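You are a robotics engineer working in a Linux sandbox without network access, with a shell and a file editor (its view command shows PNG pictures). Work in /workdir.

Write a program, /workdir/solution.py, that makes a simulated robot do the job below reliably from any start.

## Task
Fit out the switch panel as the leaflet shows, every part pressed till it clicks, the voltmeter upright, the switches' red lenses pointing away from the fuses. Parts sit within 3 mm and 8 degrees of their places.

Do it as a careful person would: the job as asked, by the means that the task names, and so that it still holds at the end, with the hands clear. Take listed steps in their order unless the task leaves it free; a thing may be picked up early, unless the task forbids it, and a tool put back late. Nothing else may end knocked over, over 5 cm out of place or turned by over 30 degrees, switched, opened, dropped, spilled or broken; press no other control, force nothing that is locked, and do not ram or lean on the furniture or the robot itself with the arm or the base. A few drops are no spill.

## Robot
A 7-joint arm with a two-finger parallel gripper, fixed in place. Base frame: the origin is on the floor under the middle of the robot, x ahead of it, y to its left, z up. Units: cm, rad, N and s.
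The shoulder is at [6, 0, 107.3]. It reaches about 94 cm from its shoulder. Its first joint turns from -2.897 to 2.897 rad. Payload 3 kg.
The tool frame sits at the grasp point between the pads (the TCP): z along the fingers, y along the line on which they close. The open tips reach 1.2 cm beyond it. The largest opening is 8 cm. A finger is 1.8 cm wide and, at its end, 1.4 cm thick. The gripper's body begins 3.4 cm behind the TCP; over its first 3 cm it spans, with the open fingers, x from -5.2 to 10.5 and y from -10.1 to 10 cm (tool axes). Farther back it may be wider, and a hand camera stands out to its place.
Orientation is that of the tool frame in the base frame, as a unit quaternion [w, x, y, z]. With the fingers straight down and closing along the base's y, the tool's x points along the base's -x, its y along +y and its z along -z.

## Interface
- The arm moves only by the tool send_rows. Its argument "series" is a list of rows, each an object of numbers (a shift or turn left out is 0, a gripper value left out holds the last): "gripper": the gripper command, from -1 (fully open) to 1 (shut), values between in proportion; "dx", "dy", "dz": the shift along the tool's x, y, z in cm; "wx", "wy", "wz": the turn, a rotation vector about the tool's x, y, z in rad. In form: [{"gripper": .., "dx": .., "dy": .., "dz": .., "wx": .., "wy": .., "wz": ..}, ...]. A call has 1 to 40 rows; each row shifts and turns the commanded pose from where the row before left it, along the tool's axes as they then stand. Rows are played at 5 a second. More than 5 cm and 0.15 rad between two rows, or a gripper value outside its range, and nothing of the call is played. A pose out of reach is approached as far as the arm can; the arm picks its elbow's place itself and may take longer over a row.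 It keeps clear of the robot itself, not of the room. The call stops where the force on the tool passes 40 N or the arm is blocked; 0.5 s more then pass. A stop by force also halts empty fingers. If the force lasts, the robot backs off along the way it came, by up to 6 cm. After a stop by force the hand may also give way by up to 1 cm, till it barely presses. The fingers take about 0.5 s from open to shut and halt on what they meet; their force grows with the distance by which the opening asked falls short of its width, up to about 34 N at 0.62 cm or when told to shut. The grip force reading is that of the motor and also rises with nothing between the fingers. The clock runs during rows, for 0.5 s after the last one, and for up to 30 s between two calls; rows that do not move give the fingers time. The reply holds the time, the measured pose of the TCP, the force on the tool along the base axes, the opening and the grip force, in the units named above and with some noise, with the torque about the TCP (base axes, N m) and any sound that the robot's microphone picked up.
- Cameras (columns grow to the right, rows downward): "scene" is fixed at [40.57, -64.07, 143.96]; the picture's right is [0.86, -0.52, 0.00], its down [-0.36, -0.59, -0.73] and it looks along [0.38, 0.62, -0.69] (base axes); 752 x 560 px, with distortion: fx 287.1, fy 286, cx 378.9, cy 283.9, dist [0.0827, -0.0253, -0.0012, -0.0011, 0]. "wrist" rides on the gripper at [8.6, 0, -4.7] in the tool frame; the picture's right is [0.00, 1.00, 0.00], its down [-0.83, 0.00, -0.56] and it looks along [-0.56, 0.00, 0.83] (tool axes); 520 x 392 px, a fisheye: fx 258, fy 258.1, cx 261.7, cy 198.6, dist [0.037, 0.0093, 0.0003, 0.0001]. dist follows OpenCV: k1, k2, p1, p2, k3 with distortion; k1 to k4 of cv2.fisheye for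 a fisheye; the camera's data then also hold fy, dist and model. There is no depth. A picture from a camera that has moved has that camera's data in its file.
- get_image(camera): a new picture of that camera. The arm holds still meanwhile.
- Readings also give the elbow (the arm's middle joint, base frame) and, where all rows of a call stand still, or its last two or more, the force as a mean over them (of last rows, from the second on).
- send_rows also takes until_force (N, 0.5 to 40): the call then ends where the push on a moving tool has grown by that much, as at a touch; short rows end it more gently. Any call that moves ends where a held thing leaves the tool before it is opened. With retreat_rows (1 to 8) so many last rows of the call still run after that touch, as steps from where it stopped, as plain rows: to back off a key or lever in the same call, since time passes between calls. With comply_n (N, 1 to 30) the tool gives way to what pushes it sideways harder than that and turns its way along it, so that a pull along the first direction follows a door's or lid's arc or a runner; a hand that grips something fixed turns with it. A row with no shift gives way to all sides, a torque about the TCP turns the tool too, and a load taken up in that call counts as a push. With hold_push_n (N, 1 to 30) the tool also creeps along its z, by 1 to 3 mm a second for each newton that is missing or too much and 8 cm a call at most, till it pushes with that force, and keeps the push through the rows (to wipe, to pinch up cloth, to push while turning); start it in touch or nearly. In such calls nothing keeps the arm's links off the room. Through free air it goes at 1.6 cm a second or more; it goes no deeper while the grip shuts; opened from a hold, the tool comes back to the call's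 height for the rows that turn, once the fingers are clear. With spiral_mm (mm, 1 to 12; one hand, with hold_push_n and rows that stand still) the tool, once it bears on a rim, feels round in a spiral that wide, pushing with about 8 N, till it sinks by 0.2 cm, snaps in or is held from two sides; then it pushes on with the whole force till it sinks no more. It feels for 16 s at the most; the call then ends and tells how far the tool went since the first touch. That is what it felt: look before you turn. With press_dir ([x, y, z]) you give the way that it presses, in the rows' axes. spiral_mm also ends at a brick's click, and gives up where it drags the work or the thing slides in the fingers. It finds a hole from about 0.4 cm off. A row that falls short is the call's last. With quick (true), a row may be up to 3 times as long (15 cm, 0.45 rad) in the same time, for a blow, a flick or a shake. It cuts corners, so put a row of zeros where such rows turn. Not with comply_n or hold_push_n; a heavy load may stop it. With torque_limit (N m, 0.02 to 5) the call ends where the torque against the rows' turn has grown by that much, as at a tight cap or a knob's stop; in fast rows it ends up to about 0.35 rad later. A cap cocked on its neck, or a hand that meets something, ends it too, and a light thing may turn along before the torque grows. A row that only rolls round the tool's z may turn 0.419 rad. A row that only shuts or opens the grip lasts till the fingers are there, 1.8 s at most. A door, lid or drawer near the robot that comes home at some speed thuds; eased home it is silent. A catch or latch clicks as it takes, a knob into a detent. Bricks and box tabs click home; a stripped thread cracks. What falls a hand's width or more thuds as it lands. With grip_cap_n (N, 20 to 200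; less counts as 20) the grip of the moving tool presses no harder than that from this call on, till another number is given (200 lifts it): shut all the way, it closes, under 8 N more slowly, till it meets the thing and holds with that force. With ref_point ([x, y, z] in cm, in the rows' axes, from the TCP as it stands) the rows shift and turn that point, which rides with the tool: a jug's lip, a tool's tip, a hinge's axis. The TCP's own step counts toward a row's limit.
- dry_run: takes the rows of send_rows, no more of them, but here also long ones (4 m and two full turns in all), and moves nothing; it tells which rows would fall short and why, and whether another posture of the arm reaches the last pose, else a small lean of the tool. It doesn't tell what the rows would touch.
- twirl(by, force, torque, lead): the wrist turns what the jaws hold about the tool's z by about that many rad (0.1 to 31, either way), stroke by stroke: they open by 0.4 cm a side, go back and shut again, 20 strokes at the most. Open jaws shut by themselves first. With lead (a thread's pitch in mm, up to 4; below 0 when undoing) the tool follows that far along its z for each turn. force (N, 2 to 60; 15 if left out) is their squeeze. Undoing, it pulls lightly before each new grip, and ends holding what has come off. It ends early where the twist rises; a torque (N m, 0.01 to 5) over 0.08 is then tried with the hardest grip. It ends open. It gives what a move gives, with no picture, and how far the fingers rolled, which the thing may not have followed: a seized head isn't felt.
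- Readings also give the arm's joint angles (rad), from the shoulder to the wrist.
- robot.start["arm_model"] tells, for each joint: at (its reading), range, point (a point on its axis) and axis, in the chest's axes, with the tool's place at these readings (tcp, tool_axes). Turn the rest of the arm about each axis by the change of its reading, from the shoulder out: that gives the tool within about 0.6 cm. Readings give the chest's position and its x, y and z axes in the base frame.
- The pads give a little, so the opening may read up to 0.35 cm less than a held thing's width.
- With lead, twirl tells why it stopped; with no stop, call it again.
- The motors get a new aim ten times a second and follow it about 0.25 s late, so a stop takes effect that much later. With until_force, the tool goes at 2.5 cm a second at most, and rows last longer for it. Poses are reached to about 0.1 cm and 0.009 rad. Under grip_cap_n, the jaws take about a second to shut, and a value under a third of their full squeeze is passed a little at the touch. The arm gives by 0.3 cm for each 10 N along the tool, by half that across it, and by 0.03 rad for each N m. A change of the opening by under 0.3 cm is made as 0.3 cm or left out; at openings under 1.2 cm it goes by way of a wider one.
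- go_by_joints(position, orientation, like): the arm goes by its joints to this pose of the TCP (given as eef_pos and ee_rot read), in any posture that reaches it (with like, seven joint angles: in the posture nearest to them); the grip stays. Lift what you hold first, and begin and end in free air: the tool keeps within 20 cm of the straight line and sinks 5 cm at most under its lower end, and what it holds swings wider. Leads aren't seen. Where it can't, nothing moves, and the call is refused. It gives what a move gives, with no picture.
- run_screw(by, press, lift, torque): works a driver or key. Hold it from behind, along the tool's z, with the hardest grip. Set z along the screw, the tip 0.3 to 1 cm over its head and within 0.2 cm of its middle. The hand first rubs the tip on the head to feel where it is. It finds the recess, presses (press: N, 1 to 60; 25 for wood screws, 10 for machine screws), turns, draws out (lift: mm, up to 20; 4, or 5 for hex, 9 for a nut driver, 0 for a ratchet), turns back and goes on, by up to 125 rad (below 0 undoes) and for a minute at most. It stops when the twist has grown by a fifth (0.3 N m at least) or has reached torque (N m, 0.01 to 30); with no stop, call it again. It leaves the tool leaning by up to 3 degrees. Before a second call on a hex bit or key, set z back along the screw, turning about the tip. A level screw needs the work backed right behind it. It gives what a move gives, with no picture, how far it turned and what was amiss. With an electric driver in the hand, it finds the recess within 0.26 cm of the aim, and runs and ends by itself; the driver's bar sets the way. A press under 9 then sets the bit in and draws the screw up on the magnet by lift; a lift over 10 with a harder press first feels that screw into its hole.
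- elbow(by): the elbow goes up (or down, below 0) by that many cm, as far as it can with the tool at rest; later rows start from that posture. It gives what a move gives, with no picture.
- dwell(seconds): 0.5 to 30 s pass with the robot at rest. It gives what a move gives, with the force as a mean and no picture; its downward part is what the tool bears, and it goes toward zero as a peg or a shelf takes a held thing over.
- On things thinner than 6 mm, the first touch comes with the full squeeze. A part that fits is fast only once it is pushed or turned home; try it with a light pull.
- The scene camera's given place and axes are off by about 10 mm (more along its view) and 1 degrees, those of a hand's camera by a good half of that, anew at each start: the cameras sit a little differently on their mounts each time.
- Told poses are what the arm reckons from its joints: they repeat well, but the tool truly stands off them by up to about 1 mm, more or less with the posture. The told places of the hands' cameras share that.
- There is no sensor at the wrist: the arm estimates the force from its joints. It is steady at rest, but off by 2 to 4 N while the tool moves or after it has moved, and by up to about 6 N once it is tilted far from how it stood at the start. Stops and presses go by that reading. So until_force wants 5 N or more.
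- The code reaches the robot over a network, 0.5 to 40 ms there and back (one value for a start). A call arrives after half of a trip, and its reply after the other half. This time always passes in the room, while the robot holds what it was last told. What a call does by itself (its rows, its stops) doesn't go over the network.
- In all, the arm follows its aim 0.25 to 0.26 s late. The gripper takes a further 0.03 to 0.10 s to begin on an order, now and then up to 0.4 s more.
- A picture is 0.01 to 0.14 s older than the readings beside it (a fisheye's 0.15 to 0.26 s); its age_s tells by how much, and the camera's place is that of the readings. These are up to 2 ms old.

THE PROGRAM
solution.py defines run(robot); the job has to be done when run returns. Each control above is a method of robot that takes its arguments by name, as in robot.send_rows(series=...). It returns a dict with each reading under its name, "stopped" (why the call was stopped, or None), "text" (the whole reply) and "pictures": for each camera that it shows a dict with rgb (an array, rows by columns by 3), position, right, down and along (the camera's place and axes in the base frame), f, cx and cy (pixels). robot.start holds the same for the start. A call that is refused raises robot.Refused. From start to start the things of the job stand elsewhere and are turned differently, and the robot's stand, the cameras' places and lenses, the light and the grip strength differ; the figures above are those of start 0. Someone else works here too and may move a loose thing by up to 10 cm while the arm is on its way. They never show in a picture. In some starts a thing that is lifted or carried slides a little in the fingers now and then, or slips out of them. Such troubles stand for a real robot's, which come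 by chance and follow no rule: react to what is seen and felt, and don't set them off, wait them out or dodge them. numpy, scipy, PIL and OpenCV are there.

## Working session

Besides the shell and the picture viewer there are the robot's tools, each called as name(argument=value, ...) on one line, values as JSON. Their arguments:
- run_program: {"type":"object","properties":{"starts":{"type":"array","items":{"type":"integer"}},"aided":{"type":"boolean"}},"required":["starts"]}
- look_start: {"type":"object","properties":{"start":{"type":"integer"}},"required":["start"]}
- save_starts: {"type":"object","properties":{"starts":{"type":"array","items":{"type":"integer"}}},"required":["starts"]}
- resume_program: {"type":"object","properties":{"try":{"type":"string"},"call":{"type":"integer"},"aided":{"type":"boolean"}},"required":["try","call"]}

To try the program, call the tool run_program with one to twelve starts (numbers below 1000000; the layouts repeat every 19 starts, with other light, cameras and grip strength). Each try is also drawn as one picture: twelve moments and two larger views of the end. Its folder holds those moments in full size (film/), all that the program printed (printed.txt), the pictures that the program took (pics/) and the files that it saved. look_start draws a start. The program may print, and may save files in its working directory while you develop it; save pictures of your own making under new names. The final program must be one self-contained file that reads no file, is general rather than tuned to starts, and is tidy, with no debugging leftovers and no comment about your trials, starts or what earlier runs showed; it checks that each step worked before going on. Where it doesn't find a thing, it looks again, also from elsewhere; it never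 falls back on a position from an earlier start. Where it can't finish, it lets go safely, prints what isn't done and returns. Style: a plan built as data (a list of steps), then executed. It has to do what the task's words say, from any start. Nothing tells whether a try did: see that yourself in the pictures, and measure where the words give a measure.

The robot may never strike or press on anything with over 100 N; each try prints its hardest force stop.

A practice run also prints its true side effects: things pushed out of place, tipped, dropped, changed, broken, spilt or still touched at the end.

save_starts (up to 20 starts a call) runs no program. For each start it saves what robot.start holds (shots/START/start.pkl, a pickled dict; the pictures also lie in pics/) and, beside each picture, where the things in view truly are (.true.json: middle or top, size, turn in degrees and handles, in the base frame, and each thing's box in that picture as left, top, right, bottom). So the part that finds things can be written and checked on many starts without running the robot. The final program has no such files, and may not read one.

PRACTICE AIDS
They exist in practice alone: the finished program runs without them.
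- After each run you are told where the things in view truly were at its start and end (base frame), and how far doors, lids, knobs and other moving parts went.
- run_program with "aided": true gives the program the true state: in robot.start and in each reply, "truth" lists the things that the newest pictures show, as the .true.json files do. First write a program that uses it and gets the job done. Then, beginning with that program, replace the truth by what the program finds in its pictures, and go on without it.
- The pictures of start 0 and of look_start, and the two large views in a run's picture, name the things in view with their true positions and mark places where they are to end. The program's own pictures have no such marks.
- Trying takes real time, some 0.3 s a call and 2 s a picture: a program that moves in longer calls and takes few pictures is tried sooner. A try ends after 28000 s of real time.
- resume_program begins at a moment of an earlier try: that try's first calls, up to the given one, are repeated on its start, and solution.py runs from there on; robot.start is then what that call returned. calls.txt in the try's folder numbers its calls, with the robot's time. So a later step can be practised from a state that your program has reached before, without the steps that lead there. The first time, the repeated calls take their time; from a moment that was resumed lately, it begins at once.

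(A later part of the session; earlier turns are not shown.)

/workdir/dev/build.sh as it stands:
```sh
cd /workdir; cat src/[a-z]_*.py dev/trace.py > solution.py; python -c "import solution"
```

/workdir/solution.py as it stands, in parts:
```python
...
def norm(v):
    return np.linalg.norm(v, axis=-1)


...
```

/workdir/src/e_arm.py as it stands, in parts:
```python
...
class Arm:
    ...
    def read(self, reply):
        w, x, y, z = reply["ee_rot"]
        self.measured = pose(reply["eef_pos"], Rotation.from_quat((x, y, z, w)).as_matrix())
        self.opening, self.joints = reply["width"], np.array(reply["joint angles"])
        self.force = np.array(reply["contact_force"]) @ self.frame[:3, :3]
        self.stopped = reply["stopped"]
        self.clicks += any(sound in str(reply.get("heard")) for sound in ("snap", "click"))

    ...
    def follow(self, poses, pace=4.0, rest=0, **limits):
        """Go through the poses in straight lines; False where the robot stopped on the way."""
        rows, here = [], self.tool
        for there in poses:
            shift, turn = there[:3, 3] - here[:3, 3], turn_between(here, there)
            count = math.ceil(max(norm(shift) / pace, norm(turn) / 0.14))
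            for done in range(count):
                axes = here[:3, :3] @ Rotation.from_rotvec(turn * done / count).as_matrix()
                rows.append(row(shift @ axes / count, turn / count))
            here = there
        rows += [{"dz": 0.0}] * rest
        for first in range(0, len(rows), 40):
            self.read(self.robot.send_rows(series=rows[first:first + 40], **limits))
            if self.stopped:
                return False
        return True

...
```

run_program(starts=[1,3,7,8,13,16], aided=true)

```text
start 1: the program crashed; ended at 1 s after 2 calls; force stops 0; side effects: none; picture: runs/025_start1/film.png
truly, at the start (base frame, cm): battery voltmeter middle [29.6, 34.7, 75.4], turned 74.0 degrees; round charger middle [56.1, 48.0, 75.7], turned -14.0 degrees; yellow rocker switch middle [73.0, 19.9, 75.2], turned -106.0 degrees; green rocker switch middle [81.9, 21.4, 75.2], turned -144.0 degrees; white rocker switch middle [66.7, 3.2, 75.2], turned -65.0 degrees; orange blade fuse middle [49.0, 48.7, 74.3], turned -101.0 degrees; red blade fuse middle [43.3, 49.8, 74.3], turned -114.0 degrees; blue blade fuse middle [68.5, 37.7, 74.3], turned 144.0 degrees; clear fuse cover middle [56.2, 14.1, 75.2], turned -41.0 degrees; black dust cap middle [34.9, 46.1, 75.0], turned 25.0 degrees; switch panel fascia middle [56.6, 31.1, 78.2], turned -45.0 degrees
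truly, at the end (base frame, cm): battery voltmeter middle [29.6, 34.7, 75.4], turned 74.0 degrees; round charger middle [56.1, 48.0, 75.7], turned -14.0 degrees; yellow rocker switch middle [73.0, 19.9, 75.2], turned -106.0 degrees; green rocker switch middle [81.9, 21.4, 75.2], turned -144.0 degrees; white rocker switch middle [66.7, 3.2, 75.2], turned -65.0 degrees; orange blade fuse middle [49.0, 48.7, 74.3], turned -101.0 degrees; red blade fuse middle [43.3, 49.8, 74.3], turned -114.0 degrees; blue blade fuse middle [68.5, 37.7, 74.3], turned 144.0 degrees; clear fuse cover middle [56.2, 14.1, 75.2], turned -41.0 degrees; black dust cap middle [34.9, 46.1, 75.0], turned 25.0 degrees; switch panel fascia middle [56.6, 31.1, 78.2], turned -45.0 degrees
Traceback (most recent call last):
  File "solution.py", line 1541, in run
    t=_time.process_time(); _run(_Robot(robot)); job=_T['job']
                            ~~~~^^^^^^^^^^^^^^^
  File "solution.py", line 1478, in run
    if not attempt(job, step, arguments):
           ~~~~~~~^^^^^^^^^^^^^^^^^^^^^^
  File "solution.py", line 1458, in attempt
    step(job, *arguments)
    ~~~~^^^^^^^^^^^^^^^^^
  File "solution.py", line 1259, in locate_panel
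    score, frame = find_panel(self.look_at(FASCIA_TOP * Z, 28, 90 * DEG, 75 * DEG), (-22, -20), (22, 20), 0, 0.25,
                              ~~~~~~~~~~~~^^^^^^^^^^^^^^^^^^^^^^^^^^^^^^^^^^^^^^^^
  File "solution.py", line 1191, in look_at
    and self.arm.travel(tool, room)):
        ~~~~~~~~~~~~~~~^^^^^^^^^^^^
  File "solution.py", line 936, in travel
    path = self.route(goal, room, load)
  File "solution.py", line 924, in route
    for way in itertools.chain(*(crossings(here, goal, by) for by in (turn, turn - math.copysign(2 * math.pi, turn)))):
               ~~~~~~~~~~~~~~~^^^^^^^^^^^^^^^^^^^^^^^^^^^^^^^^^^^^^^^^^^^^^^^^^^^^^^^^^^^^^^^^^^^^^^^^^^^^^^^^^^^^^^^^
  File "solution.py", line 839, in crossings
    for way in map(np.array, ways[abs(turn) > 1 and abs(lean) + abs(last[3]) > 0.5:]):
                             ~~~~^^^^^^^^^^^^^^^^^^^^^^^^^^^^^^^^^^^^^^^^^^^^^^^^^^^
TypeError: slice indices must be integers or None or have an __index__ method

start 3: the program crashed; ended at 1 s after 2 calls; force stops 0; side effects: none; picture: runs/025_start3/film.png
truly, at the start (base frame, cm): battery voltmeter middle [84.5, 13.4, 75.4], turned -137.0 degrees; round charger middle [89.5, 20.2, 75.7], turned 96.0 degrees; yellow rocker switch middle [59.9, -22.7, 75.2], turned -16.0 degrees; green rocker switch middle [77.6, -18.0, 75.2], turned -90.0 degrees; white rocker switch middle [72.3, -26.3, 75.2], turned -17.0 degrees; orange blade fuse middle [60.8, 20.1, 74.3], turned -39.0 degrees; red blade fuse middle [52.4, 13.8, 74.3], turned 70.0 degrees; blue blade fuse middle [83.0, -11.6, 74.3], turned -83.0 degrees; clear fuse cover middle [58.3, -10.2, 75.2], turned 107.0 degrees; black dust cap middle [69.9, 16.4, 75.0], turned 92.0 degrees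; swivel spout middle [58.7, 32.5, 79.3], turned -90.0 degrees
truly, at the end (base frame, cm): battery voltmeter middle [84.5, 13.4, 75.4], turned -137.0 degrees; round charger middle [89.5, 20.2, 75.7], turned 96.0 degrees; yellow rocker switch middle [59.9, -22.7, 75.2], turned -16.0 degrees; green rocker switch middle [77.6, -18.0, 75.2], turned -90.0 degrees; white rocker switch middle [72.3, -26.3, 75.2], turned -17.0 degrees; orange blade fuse middle [60.8, 20.1, 74.3], turned -39.0 degrees; red blade fuse middle [52.4, 13.8, 74.3], turned 70.0 degrees; blue blade fuse middle [83.0, -11.6, 74.3], turned -83.0 degrees; clear fuse cover middle [58.3, -10.2, 75.2], turned 107.0 degrees; black dust cap middle [69.9, 16.4, 75.0], turned 92.0 degrees; swivel spout middle [58.7, 32.5, 79.3], turned -90.0 degrees
Traceback (most recent call last):
  File "solution.py", line 1541, in run
    t=_time.process_time(); _run(_Robot(robot)); job=_T['job']
                            ~~~~^^^^^^^^^^^^^^^
  File "solution.py", line 1478, in run
    if not attempt(job, step, arguments):
           ~~~~~~~^^^^^^^^^^^^^^^^^^^^^^
  File "solution.py", line 1458, in attempt
    step(job, *arguments)
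    ~~~~^^^^^^^^^^^^^^^^^
  File "solution.py", line 1259, in locate_panel
    score, frame = find_panel(self.look_at(FASCIA_TOP * Z, 28, 90 * DEG, 75 * DEG), (-22, -20), (22, 20), 0, 0.25,
                              ~~~~~~~~~~~~^^^^^^^^^^^^^^^^^^^^^^^^^^^^^^^^^^^^^^^^
  File "solution.py", line 1191, in look_at
    and self.arm.travel(tool, room)):
        ~~~~~~~~~~~~~~~^^^^^^^^^^^^
  File "solution.py", line 936, in travel
    path = self.route(goal, room, load)
  File "solution.py", line 924, in route
    for way in itertools.chain(*(crossings(here, goal, by) for by in (turn, turn - math.copysign(2 * math.pi, turn)))):
               ~~~~~~~~~~~~~~~^^^^^^^^^^^^^^^^^^^^^^^^^^^^^^^^^^^^^^^^^^^^^^^^^^^^^^^^^^^^^^^^^^^^^^^^^^^^^^^^^^^^^^^^
  File "solution.py", line 839, in crossings
    for way in map(np.array, ways[abs(turn) > 1 and abs(lean) + abs(last[3]) > 0.5:]):
                             ~~~~^^^^^^^^^^^^^^^^^^^^^^^^^^^^^^^^^^^^^^^^^^^^^^^^^^^
TypeError: slice indices must be integers or None or have an __index__ method

start 7: the program crashed; ended at 1 s after 2 calls; force stops 0; side effects: none; picture: runs/025_start7/film.png
truly, at the start (base frame, cm): battery voltmeter middle [69.3, 20.7, 75.4], turned -18.0 degrees; round charger middle [59.6, 19.5, 75.7], turned 105.0 degrees; yellow rocker switch middle [62.5, -23.5, 75.2], turned 133.0 degrees; green rocker switch middle [69.6, -30.7, 75.2], turned 64.0 degrees; white rocker switch middle [69.9, -23.4, 75.2], turned -74.0 degrees; orange blade fuse middle [69.6, 15.2, 74.3], turned 83.0 degrees; red blade fuse middle [64.0, 3.5, 74.4], turned -91.0 degrees; blue blade fuse middle [75.8, 11.2, 74.5], turned -96.0 degrees; clear fuse cover middle [59.4, -11.5, 75.2], turned -103.0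 degrees; black dust cap middle [53.7, 0.1, 75.0], turned 166.0 degrees; switch panel fascia middle [72.0, -3.0, 78.2], turned -90.0 degrees; swivel spout middle [58.7, 32.5, 79.3], turned -90.0 degrees
truly, at the end (base frame, cm): battery voltmeter middle [69.3, 20.7, 75.4], turned -18.0 degrees; round charger middle [59.6, 19.5, 75.7], turned 105.0 degrees; yellow rocker switch middle [62.5, -23.5, 75.2], turned 133.0 degrees; green rocker switch middle [69.6, -30.7, 75.2], turned 64.0 degrees; white rocker switch middle [69.9, -23.4, 75.2], turned -74.0 degrees; orange blade fuse middle [69.6, 15.2, 74.3], turned 83.0 degrees; red blade fuse middle [64.0, 3.5, 74.4], turned -91.0 degrees; blue blade fuse middle [75.8, 11.2, 74.5], turned -96.0 degrees; clear fuse cover middle [59.4, -11.5, 75.2], turned -103.0 degrees; black dust cap middle [53.7, 0.1, 75.0], turned 166.0 degrees; switch panel fascia middle [72.0, -3.0, 78.2], turned -90.0 degrees; swivel spout middle [58.7, 32.5, 79.3], turned -90.0 degrees
Traceback (most recent call last):
  File "solution.py", line 1541, in run
    t=_time.process_time(); _run(_Robot(robot)); job=_T['job']
                            ~~~~^^^^^^^^^^^^^^^
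  File "solution.py", line 1478, in run
    if not attempt(job, step, arguments):
           ~~~~~~~^^^^^^^^^^^^^^^^^^^^^^
  File "solution.py", line 1458, in attempt
    step(job, *arguments)
    ~~~~^^^^^^^^^^^^^^^^^
  File "solution.py", line 1259, in locate_panel
    score, frame = find_panel(self.look_at(FASCIA_TOP * Z, 28, 90 * DEG, 75 * DEG), (-22, -20), (22, 20), 0, 0.25,
                              ~~~~~~~~~~~~^^^^^^^^^^^^^^^^^^^^^^^^^^^^^^^^^^^^^^^^
  File "solution.py", line 1191, in look_at
    and self.arm.travel(tool, room)):
        ~~~~~~~~~~~~~~~^^^^^^^^^^^^
  File "solution.py", line 936, in travel
    path = self.route(goal, room, load)
  File "solution.py", line 924, in route
    for way in itertools.chain(*(crossings(here, goal, by) for by in (turn, turn - math.copysign(2 * math.pi, turn)))):
               ~~~~~~~~~~~~~~~^^^^^^^^^^^^^^^^^^^^^^^^^^^^^^^^^^^^^^^^^^^^^^^^^^^^^^^^^^^^^^^^^^^^^^^^^^^^^^^^^^^^^^^^
  File "solution.py", line 839, in crossings
    for way in map(np.array, ways[abs(turn) > 1 and abs(lean) + abs(last[3]) > 0.5:]):
                             ~~~~^^^^^^^^^^^^^^^^^^^^^^^^^^^^^^^^^^^^^^^^^^^^^^^^^^^
TypeError: slice indices must be integers or None or have an __index__ method

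start 8: the program crashed; ended at 1 s after 2 calls; force stops 0; side effects: none; picture: runs/025_start8/film.png
truly, at the start (base frame, cm): battery voltmeter middle [4.7, 78.4, 75.4], turned -76.0 degrees; round charger middle [26.2, 45.9, 75.7], turned 94.0 degrees; yellow rocker switch middle [45.2, 39.6, 75.2], turned -135.0 degrees; green rocker switch middle [48.2, 46.2, 75.2], turned -68.0 degrees; white rocker switch middle [40.4, 28.9, 75.2], turned 1.0 degrees; orange blade fuse middle [31.3, 72.8, 74.3], turned -166.0 degrees; red blade fuse middle [44.9, 55.4, 74.3], turned -65.0 degrees; blue blade fuse middle [6.2, 61.0, 74.3], turned -175.0 degrees; clear fuse cover middle [31.3, 35.7, 75.2], turned 124.0 degrees; black dust cap middle [17.4, 74.2, 75.0], turned -64.0 degrees; walnut wedge middle [58.8, 27.0, 75.1], turned 45.0 degrees; black divider middle [66.1, 25.8, 77.6], turned 45.0 degrees; switch panel fascia middle [31.8, 55.9, 78.2], turned -45.0 degrees; walnut wedge middle [65.2, 33.4, 75.1], turned 45.0 degrees; birch side panel middle [70.0, 21.9, 79.5], turned 45.0 degrees
truly, at the end (base frame, cm): battery voltmeter middle [4.7, 78.4, 75.4], turned -76.0 degrees; round charger middle [26.2, 45.9, 75.7], turned 94.0 degrees; yellow rocker switch middle [45.2, 39.6, 75.2], turned -135.0 degrees; green rocker switch middle [48.2, 46.2, 75.2], turned -68.0 degrees; white rocker switch middle [40.4, 28.9, 75.2], turned 1.0 degrees; orange blade fuse middle [31.3, 72.8, 74.3], turned -166.0 degrees; red blade fuse middle [44.9, 55.4, 74.3], turned -65.0 degrees; blue blade fuse middle [6.2, 61.0, 74.3], turned -175.0 degrees; clear fuse cover middle [31.3, 35.7, 75.2], turned 124.0 degrees; black dust cap middle [17.4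, 74.2, 75.0], turned -64.0 degrees; walnut wedge middle [58.8, 27.0, 75.1], turned 45.0 degrees; black divider middle [66.1, 25.8, 77.6], turned 45.0 degrees; switch panel fascia middle [31.8, 55.9, 78.2], turned -45.0 degrees; walnut wedge middle [65.2, 33.4, 75.1], turned 45.0 degrees; birch side panel middle [70.0, 21.9, 79.5], turned 45.0 degrees
Traceback (most recent call last):
  File "solution.py", line 1541, in run
    t=_time.process_time(); _run(_Robot(robot)); job=_T['job']
                            ~~~~^^^^^^^^^^^^^^^
  File "solution.py", line 1478, in run
    if not attempt(job, step, arguments):
           ~~~~~~~^^^^^^^^^^^^^^^^^^^^^^
  File "solution.py", line 1458, in attempt
    step(job, *arguments)
    ~~~~^^^^^^^^^^^^^^^^^
  File "solution.py", line 1259, in locate_panel
    score, frame = find_panel(self.look_at(FASCIA_TOP * Z, 28, 90 * DEG, 75 * DEG), (-22, -20), (22, 20), 0, 0.25,
                              ~~~~~~~~~~~~^^^^^^^^^^^^^^^^^^^^^^^^^^^^^^^^^^^^^^^^
  File "solution.py", line 1191, in look_at
    and self.arm.travel(tool, room)):
        ~~~~~~~~~~~~~~~^^^^^^^^^^^^
  File "solution.py", line 936, in travel
    path = self.route(goal, room, load)
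  File "solution.py", line 924, in route
    for way in itertools.chain(*(crossings(here, goal, by) for by in (turn, turn - math.copysign(2 * math.pi, turn)))):
               ~~~~~~~~~~~~~~~^^^^^^^^^^^^^^^^^^^^^^^^^^^^^^^^^^^^^^^^^^^^^^^^^^^^^^^^^^^^^^^^^^^^^^^^^^^^^^^^^^^^^^^^
  File "solution.py", line 839, in crossings
    for way in map(np.array, ways[abs(turn) > 1 and abs(lean) + abs(last[3]) > 0.5:]):
                             ~~~~^^^^^^^^^^^^^^^^^^^^^^^^^^^^^^^^^^^^^^^^^^^^^^^^^^^
TypeError: slice indices must be integers or None or have an __index__ method

start 13: the program crashed; ended at 1 s after 2 calls; force stops 0; side effects: none; picture: runs/025_start13/film.png
truly, at the start (base frame, cm): battery voltmeter middle [41.4, 26.6, 75.4], turned -57.0 degrees; round charger middle [30.1, 41.7, 75.7], turned -177.0 degrees; yellow rocker switch middle [71.7, 23.2, 75.2], turned 107.0 degrees; green rocker switch middle [53.6, 26.3, 75.2], turned -98.0 degrees; white rocker switch middle [80.9, 33.6, 75.2], turned 137.0 degrees; orange blade fuse middle [37.0, 46.2, 74.3], turned -112.0 degrees; red blade fuse middle [36.1, 33.1, 74.3], turned -82.0 degrees; blue blade fuse middle [68.8, 41.8, 74.3], turned -81.0 degrees; clear fuse cover middle [58.9, 14.7, 75.2], turned -70.0 degrees; black dust cap middle [30.3, 58.5, 75.0], turned -64.0 degrees; swivel spout middle [22.1, 53.9, 79.3], turned -45.0 degrees; red inlet valve middle [19.8, 59.4, 76.0], turned -45.0 degrees; yellow outlet valve middle [16.3, 62.9, 76.0], turned -45.0 degrees; switch panel fascia middle [56.6, 38.2, 78.2], turned -45.0 degrees; black riser middle [26.9, 67.9, 76.6], turned -45.0 degrees
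truly, at the end (base frame, cm): battery voltmeter middle [41.4, 26.6, 75.4], turned -57.0 degrees; round charger middle [30.1, 41.7, 75.7], turned -177.0 degrees; yellow rocker switch middle [71.7, 23.2, 75.2], turned 107.0 degrees; green rocker switch middle [53.6, 26.3, 75.2], turned -98.0 degrees; white rocker switch middle [80.9, 33.6, 75.2], turned 137.0 degrees; orange blade fuse middle [37.0, 46.2, 74.3], turned -112.0 degrees; red blade fuse middle [36.1, 33.1, 74.3], turned -82.0 degrees; blue blade fuse middle [68.8, 41.8, 74.3], turned -81.0 degrees; clear fuse cover middle [58.9, 14.7, 75.2], turned -70.0 degrees; black dust cap middle [30.3, 58.5, 75.0], turned -64.0 degrees; swivel spout middle [22.1, 53.9, 79.3], turned -45.0 degrees; red inlet valve middle [19.8, 59.4, 76.0], turned -45.0 degrees; yellow outlet valve middle [16.3, 62.9, 76.0], turned -45.0 degrees; switch panel fascia middle [56.6, 38.2, 78.2], turned -45.0 degrees; black riser middle [26.9, 67.9, 76.6], turned -45.0 degrees
Traceback (most recent call last):
  File "solution.py", line 1541, in run
    t=_time.process_time(); _run(_Robot(robot)); job=_T['job']
                            ~~~~^^^^^^^^^^^^^^^
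  File "solution.py", line 1478, in run
    if not attempt(job, step, arguments):
           ~~~~~~~^^^^^^^^^^^^^^^^^^^^^^
  File "solution.py", line 1458, in attempt
    step(job, *arguments)
    ~~~~^^^^^^^^^^^^^^^^^
  File "solution.py", line 1259, in locate_panel
    score, frame = find_panel(self.look_at(FASCIA_TOP * Z, 28, 90 * DEG, 75 * DEG), (-22, -20), (22, 20), 0, 0.25,
                              ~~~~~~~~~~~~^^^^^^^^^^^^^^^^^^^^^^^^^^^^^^^^^^^^^^^^
  File "solution.py", line 1191, in look_at
    and self.arm.travel(tool, room)):
        ~~~~~~~~~~~~~~~^^^^^^^^^^^^
  File "solution.py", line 936, in travel
    path = self.route(goal, room, load)
  File "solution.py", line 924, in route
    for way in itertools.chain(*(crossings(here, goal, by) for by in (turn, turn - math.copysign(2 * math.pi, turn)))):
               ~~~~~~~~~~~~~~~^^^^^^^^^^^^^^^^^^^^^^^^^^^^^^^^^^^^^^^^^^^^^^^^^^^^^^^^^^^^^^^^^^^^^^^^^^^^^^^^^^^^^^^^
  File "solution.py", line 839, in crossings
    for way in map(np.array, ways[abs(turn) > 1 and abs(lean) + abs(last[3]) > 0.5:]):
                             ~~~~^^^^^^^^^^^^^^^^^^^^^^^^^^^^^^^^^^^^^^^^^^^^^^^^^^^
TypeError: slice indices must be integers or None or have an __index__ method

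start 16: the program crashed; ended at 1 s after 2 calls; force stops 0; side effects: none; picture: runs/025_start16/film.png
truly, at the start (base frame, cm): battery voltmeter middle [29.0, 45.3, 75.4], turned -59.0 degrees; round charger middle [34.1, 64.8, 75.7], turned -126.0 degrees; yellow rocker switch middle [54.0, 20.5, 75.2], turned 6.0 degrees; green rocker switch middle [60.1, 34.1, 75.2], turned -166.0 degrees; white rocker switch middle [71.9, 53.1, 75.2], turned -13.0 degrees; orange blade fuse middle [19.2, 50.4, 74.3], turned 124.0 degrees; red blade fuse middle [32.9, 28.7, 74.3], turned 56.0 degrees; blue blade fuse middle [26.6, 56.3, 74.3], turned 32.0 degrees; clear fuse cover middle [41.2, 29.9, 75.2], turned 134.0 degrees; black dust cap middle [22.7, 72.1, 75.0], turned -92.0 degrees; switch panel fascia middle [42.4, 45.3, 78.2], turned -45.0 degrees
truly, at the end (base frame, cm): battery voltmeter middle [29.0, 45.3, 75.4], turned -59.0 degrees; round charger middle [34.1, 64.8, 75.7], turned -126.0 degrees; yellow rocker switch middle [54.0, 20.5, 75.2], turned 6.0 degrees; green rocker switch middle [60.1, 34.1, 75.2], turned -166.0 degrees; white rocker switch middle [71.9, 53.1, 75.2], turned -13.0 degrees; orange blade fuse middle [19.2, 50.4, 74.3], turned 124.0 degrees; red blade fuse middle [32.9, 28.7, 74.3], turned 56.0 degrees; blue blade fuse middle [26.6, 56.3, 74.3], turned 32.0 degrees; clear fuse cover middle [41.2, 29.9, 75.2], turned 134.0 degrees; black dust cap middle [22.7, 72.1, 75.0], turned -92.0 degrees; switch panel fascia middle [42.4, 45.3, 78.2], turned -45.0 degrees
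Traceback (most recent call last):
  File "solution.py", line 1541, in run
    t=_time.process_time(); _run(_Robot(robot)); job=_T['job']
                            ~~~~^^^^^^^^^^^^^^^
  File "solution.py", line 1478, in run
    if not attempt(job, step, arguments):
           ~~~~~~~^^^^^^^^^^^^^^^^^^^^^^
  File "solution.py", line 1458, in attempt
    step(job, *arguments)
    ~~~~^^^^^^^^^^^^^^^^^
  File "solution.py", line 1259, in locate_panel
    score, frame = find_panel(self.look_at(FASCIA_TOP * Z, 28, 90 * DEG, 75 * DEG), (-22, -20), (22, 20), 0, 0.25,
                              ~~~~~~~~~~~~^^^^^^^^^^^^^^^^^^^^^^^^^^^^^^^^^^^^^^^^
  File "solution.py", line 1191, in look_at
    and self.arm.travel(tool, room)):
        ~~~~~~~~~~~~~~~^^^^^^^^^^^^
  File "solution.py", line 936, in travel
    path = self.route(goal, room, load)
  File "solution.py", line 924, in route
    for way in itertools.chain(*(crossings(here, goal, by) for by in (turn, turn - math.copysign(2 * math.pi, turn)))):
               ~~~~~~~~~~~~~~~^^^^^^^^^^^^^^^^^^^^^^^^^^^^^^^^^^^^^^^^^^^^^^^^^^^^^^^^^^^^^^^^^^^^^^^^^^^^^^^^^^^^^^^^
  File "solution.py", line 839, in crossings
    for way in map(np.array, ways[abs(turn) > 1 and abs(lean) + abs(last[3]) > 0.5:]):
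                             ~~~~^^^^^^^^^^^^^^^^^^^^^^^^^^^^^^^^^^^^^^^^^^^^^^^^^^^
TypeError: slice indices must be integers or None or have an __index__ method
```

```bash
cd /workdir; python - <<'E'
f='src/e_arm.py'; s=open(f).read()
s=s.replace('''    for way in map(np.array, ways[abs(turn) > 1 and abs(lean) + abs(last[3]) > 0.5:]):
''','''    swings_wide = abs(turn) > 1 and abs(lean) + abs(last[3]) > 0.5
    for way in map(np.array, ways[1:] if swings_wide else ways):
''')
s=s.replace('''            count = math.ceil(max(norm(shift) / pace, norm(turn) / 0.14))
''','''            count = math.ceil(max(norm(shift) / pace, norm(turn) / 0.14) - 1e-6)
''')
open(f,'w').write(s)
E
sh dev/build.sh; python -m pyflakes solution.py 2>&1 | head
```

```text
python3.13: No module named pyflakes
```

run_program(starts=[7], aided=true)

```text
start 7: the program ran to its end; ended at 158 s after 153 calls; force stops 0; side effects: none; picture: runs/026_start7/film.png
truly, at the start (base frame, cm): battery voltmeter middle [69.3, 20.7, 75.4], turned -18.0 degrees; round charger middle [59.6, 19.5, 75.7], turned 105.0 degrees; yellow rocker switch middle [62.5, -23.5, 75.2], turned 133.0 degrees; green rocker switch middle [69.6, -30.7, 75.2], turned 64.0 degrees; white rocker switch middle [69.9, -23.4, 75.2], turned -74.0 degrees; orange blade fuse middle [69.6, 15.2, 74.3], turned 83.0 degrees; red blade fuse middle [64.0, 3.5, 74.4], turned -91.0 degrees; blue blade fuse middle [75.8, 11.2, 74.5], turned -96.0 degrees; clear fuse cover middle [59.4, -11.5, 75.2], turned -103.0 degrees; black dust cap middle [53.7, 0.1, 75.0], turned 166.0 degrees; switch panel fascia middle [72.0, -3.0, 78.2], turned -90.0 degrees; swivel spout middle [58.7, 32.5, 79.3], turned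 -90.0 degrees
truly, at the end (base frame, cm): battery voltmeter middle [69.3, 20.7, 75.4], turned -18.0 degrees; round charger middle [59.7, 19.4, 75.7], turned 105.0 degrees; yellow rocker switch middle [62.5, -23.5, 75.2], turned 133.0 degrees; green rocker switch middle [69.6, -30.7, 75.2], turned 64.0 degrees; white rocker switch middle [69.9, -23.4, 75.2], turned -74.0 degrees; orange blade fuse middle [69.6, 15.2, 74.3], turned 83.0 degrees; red blade fuse middle [64.0, 3.5, 74.4], turned -91.0 degrees; blue blade fuse middle [75.8, 11.2, 74.5], turned -96.0 degrees; clear fuse cover middle [59.4, -11.5, 75.2], turned -103.0 degrees; black dust cap middle [53.7, 0.1, 75.0], turned 166.0 degrees; swivel spout middle [58.7, 32.5, 79.3], turned -90.0 degrees; red inlet valve middle [61.0, 38.0, 76.0], turned -90.0 degrees; black riser middle [72.0, 39.0, 76.6], turned -90.0 degrees; yellow outlet valve middle [61.0, 43.0, 76.0], turned -90.0 degrees; switch panel fascia middle [72.0, -3.0, 78.2], turned -90.0 degrees; leaflet middle [92.0, -4.8, 87.3], turned -89.0 degrees
Setback: the fingers met something over the charger.
Setback: the fingers met something over the charger.
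Setback: the fingers met something over the charger.
Setback: the fingers met something over the charger.
Setback: the fingers met something over the charger.
Setback: the fingers met something over the charger.
Not done: fit the charger, fit the voltmeter, fit the white switch, fit the green switch, fit the yellow switch, fit the blue fuse, fit the red fuse, fit the orange fuse, fit the dust cap, fit the fuse cover, inspect the panel
unfitted ['charger', 'voltmeter', 'white switch', 'green switch', 'yellow switch', 'blue fuse', 'red fuse', 'orange fuse', 'dust cap', 'fuse cover'] calls 153 cpu 34
```

```bash
cd /workdir; grep '# frame' runs/026*/trace.txt; awk '/> approach charger/{f=1} f' runs/026*/trace.txt | cut -c1-170 | head -22; grep -A1 '# search' runs/026*/trace.txt | grep true | cut -c1-90 | head -4
```

```text
# frame [73.48 -4.43 74.51] 0.69
# frame [73.48 -4.43 74.51] 0.69
> approach charger
# plan charger final w3.68 o5.08 rough False merit 4.0 pick [-230.98    0.  ] place [-240.    0.] at [-6.4 -2.5  1.8] hold [0.   0.   3.93]
   48 t69 r12 [-22.55 -12.35   8.43] F[ 0.  -0.1  0.8] w8.00  
   49 t70 r2 [-22.51 -12.39   8.39] F[ 0.1 -0.2  0.1] w8.00  
   50 picture 13
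# spot charger 
      [sup 8.1 col 0.43 edge 0.50 exp 1.00] [-23.89 -11.76   1.71] yaw 13.3 true-est [-0.03 -2.13 -0.52] tyaw 195 tilt 0
   52 t72 r4 [-23.94 -10.56   9.86] F[-0.4  0.2  1.3] w8.00  
   53 t73 r2 [-23.95 -10.55   9.86] F[-0.5  0.1  1.3] w8.00  
   54 picture 14
# spot charger 
      [sup 5.3 col 0.29 edge 0.75 exp 1.00] [-23.75 -11.85   1.71] yaw -171.3 true-est [-0.17 -2.04 -0.52] tyaw 195 tilt 0
# plan charger final w3.68 o5.08 rough False merit 4.0 pick [-216.26    0.  ] place [-225.    0.] at [-6.4 -2.5  1.8] hold [0.   0.   3.93]
   56 t76 r6 [-23.78 -11.84   8.38] F[-1.2  0.1  1. ] w8.00  
   57 t77 r2 [-23.78 -11.84   8.41] F[-1.3  0.1  1. ] w8.00  
   58 picture 15
# spot charger 
      [sup 7.2 col 0.30 edge 0.60 exp 1.00] [-24.35 -11.78   1.71] yaw 13.8 true-est [ 0.43 -2.11 -0.52] tyaw 195 tilt 0
   60 t79 r4 [-25.6  -10.42   9.84] F[-0.2  0.2  0.8] w8.00  
   61 t80 r2 [-25.65 -10.5    9.84] F[-0.3  0.3  1.1] w8.00  
   62 picture 16
# spot charger 
      [-22.5  -12.38   1.71] yaw 9.0 true-est [-1.42 -1.52 -0.52] tyaw 195 tilt 0
      [-23.67  -2.52   1.4 ] yaw 72.1 true-est [-1.46 -1.68 -0.5 ] tyaw 72 tilt 0
      [20.43 -2.05  1.2 ] yaw 14.8 true-est [-1.46 -1.52 -0.51] tyaw 16 tilt 85
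      [27.75 -2.4   1.2 ] yaw 153.9 true-est [-1.48 -1.47 -0.51] tyaw 154 tilt 85
```

```bash
cd /workdir; ls; ls dev src runs; wc -l src/*.py; cat dev/build.sh; cat dev/lib.py
```

```text
dev
pics
runs
shots
solution.py
src
start0
dev:
P2.pkl
align.py
ba.py
base.py
build.sh
cal.pkl
collect.py
cols.pkl
crop.py
dbgplan.py
e1.py
e10.py
e2.py
e3.py
e4.py
e5.py
e6.py
e7.py
e8.py
e9.py
evalclose.py
evalplan.py
evalsearch.py
exp.sh
found0.pkl
found1.pkl
found10.pkl
found11.pkl
found12.pkl
found13.pkl
found14.pkl
found15.pkl
found16.pkl
found17.pkl
found18.pkl
found2.pkl
found3.pkl
found4.pkl
found5.pkl
found6.pkl
found7.pkl
found8.pkl
found9.pkl
held.py
kin.py
lib.py
mont.py
ortho.py
poses.pkl
t1.py
t2.py
t3.py
t4.py
t5.py
trace.py
vis0.py
x1.py
x2.py

runs:
002_start1
003_start0
004_start0
005_start2
006_start2
007_start2
008_start2
009_start2
010_start2
011_start2
012_start2
013_start2
014_start0
014_start4
015_start1
015_start10
015_start2
015_start3
015_start5
015_start6
015_start7
015_start8
015_start9
016_start11
016_start12
016_start13
016_start14
016_start15
016_start16
016_start17
016_start18
017_start1
018_start1
019_start1
020_start1
021_start1
022_start1
022_start3
022_start7
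022_start8
023_start8
024_start7
025_start1
025_start13
025_start16
025_start3
025_start7
025_start8
026_start7

src:
a_geometry.py
b_models.py
c_view.py
d_find.py
e_arm.py
f_plan.py
g_job.py
  200 src/a_geometry.py
  142 src/b_models.py
  169 src/c_view.py
  234 src/d_find.py
  235 src/e_arm.py
  155 src/f_plan.py
  347 src/g_job.py
 1482 total
cd /workdir; cat src/[a-z]_*.py dev/trace.py > solution.py; python -c "import solution"
import glob,json,pickle,time,os,sys
from PIL import Image
for _f in sorted(glob.glob('/workdir/src/[a-z]_*.py')): exec(compile(open(_f).read(),_f,'exec'))
np.set_printoptions(precision=3,suppress=True,linewidth=170)
def loadpic(f):
    d=json.load(open(f[:-4]+'.json')); d['rgb']=np.array(Image.open(f).convert('RGB')); return d
def show(ims,cols,out='/tmp/m.png'):
    h=max(i.shape[0] for i in ims);w=max(i.shape[1] for i in ims)
    W=np.zeros((h*((len(ims)+cols-1)//cols),w*min(cols,len(ims)),3),np.uint8)
    for k,i in enumerate(ims): W[h*(k//cols):h*(k//cols)+i.shape[0],w*(k%cols):w*(k%cols)+i.shape[1]]=i
    Image.fromarray(W).save(out)
def gam(im,g=0.7): return (255*(np.clip(im,0,255)/255.)**g).astype(np.uint8)
def label(im,t,y=12):
    im=np.ascontiguousarray(im); cv2.putText(im,t,(2,y),0,0.42,(255,255,0),1); return im
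def overlay(v,pts,centre=None,half=60,scale=3,cols=None):
    q=v.pixels(pts)
    c=np.round(q.mean(0) if centre is None else centre).astype(int)
    M=np.array([[scale,0,(half-c[0])*scale],[0,scale,(half-c[1])*scale]],float)
    im=gam(cv2.warpAffine(v.rgb,M,(int(2*half*scale),int(2*half*scale)),flags=cv2.INTER_CUBIC))
    for k,p in enumerate(q@M[:,:2].T+M[:,2]): cv2.circle(im,(int(round(p[0])),int(round(p[1]))),1,(255,0,255) if cols is None else cols[k],-1)
    return np.ascontiguousarray(im[::-1,::-1])
def dataset(s):
    d=glob.glob(f'/workdir/runs/01[456]_start{s}')[0]
    log=pickle.load(open(d+'/log.pkl','rb'))
    for e,f in zip(log,sorted(glob.glob(d+'/pics/*wrist.png'))[1:]): e['file']=f
    return log
def dview(e,F,M=np.eye(4)):
    v=View(loadpic(e['file'])); v.pose=inverse(F)@v.told@M
    v.hand=[(finger_shape(round(e['opening'],1)),inverse(F)@e['measured'])]; return v
TRUE_NAME={'voltmeter':'voltmeter','charger':'charger','yellow switch':'yellow rocker','green switch':'green rocker','white switch':'white rocker','orange fuse':'orange blade','red fuse':'red blade','blue fuse':'blue blade','dust cap':'dust cap','fuse cover':'fuse cover'}
def allparts(): return [voltmeter(),charger(),rocker('yellow',0),rocker('green',1),rocker('white',2),fuse('orange',0),fuse('red',1),fuse('blue',2),dust_cap(),cover()]
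def truth_of(part,truth,F):
    for t in truth or []:
        if TRUE_NAME[part.name] in t['name']: return carry(inverse(F),t['centre']),t['yaw']*DEG-heading(F[:2,0]),t['tilt']
def cal(): return pickle.load(open('/workdir/dev/cal.pkl','rb'))
def runlog(run):
    d=glob.glob(f'/workdir/runs/{run}*')[0]
    log=pickle.load(open(d+'/log.pkl','rb'))
    files=sorted(glob.glob(d+'/pics/*.png'),key=lambda f:int(os.path.basename(f).split('_')[0]))
    files=files[len(files)-len(log):]
    for e,f in zip(log,files): e['file']=f
    return [None]+log
def rview(e):
    v=View(loadpic(e['file'])); v.pose=inverse(e['frame'])@v.told@e['offset']
    v.tool=inverse(e['frame'])@e['measured']; v.hand=[(finger_shape(round(e['opening'],1)),v.tool)]; return v
def rparts(e):
    P={p.name:p for p in allparts()}
    for n,p in P.items(): p.pose=e['poses'][n]
    return P
def rthings(e,name=None): return PANEL+[(LEAFLET,e['leaflet'])]+[(p.shape,p.pose) for n,p in rparts(e).items() if n!=name and p.pose is not None]
def visible(v,shape,at,others=()):
    pts=carry(at,shape.points); d,_=first_hit([(shape,at),*others,*v.hand],v.eye,unit(pts-v.eye)); return pts[d>norm(pts-v.eye)-0.08]
```

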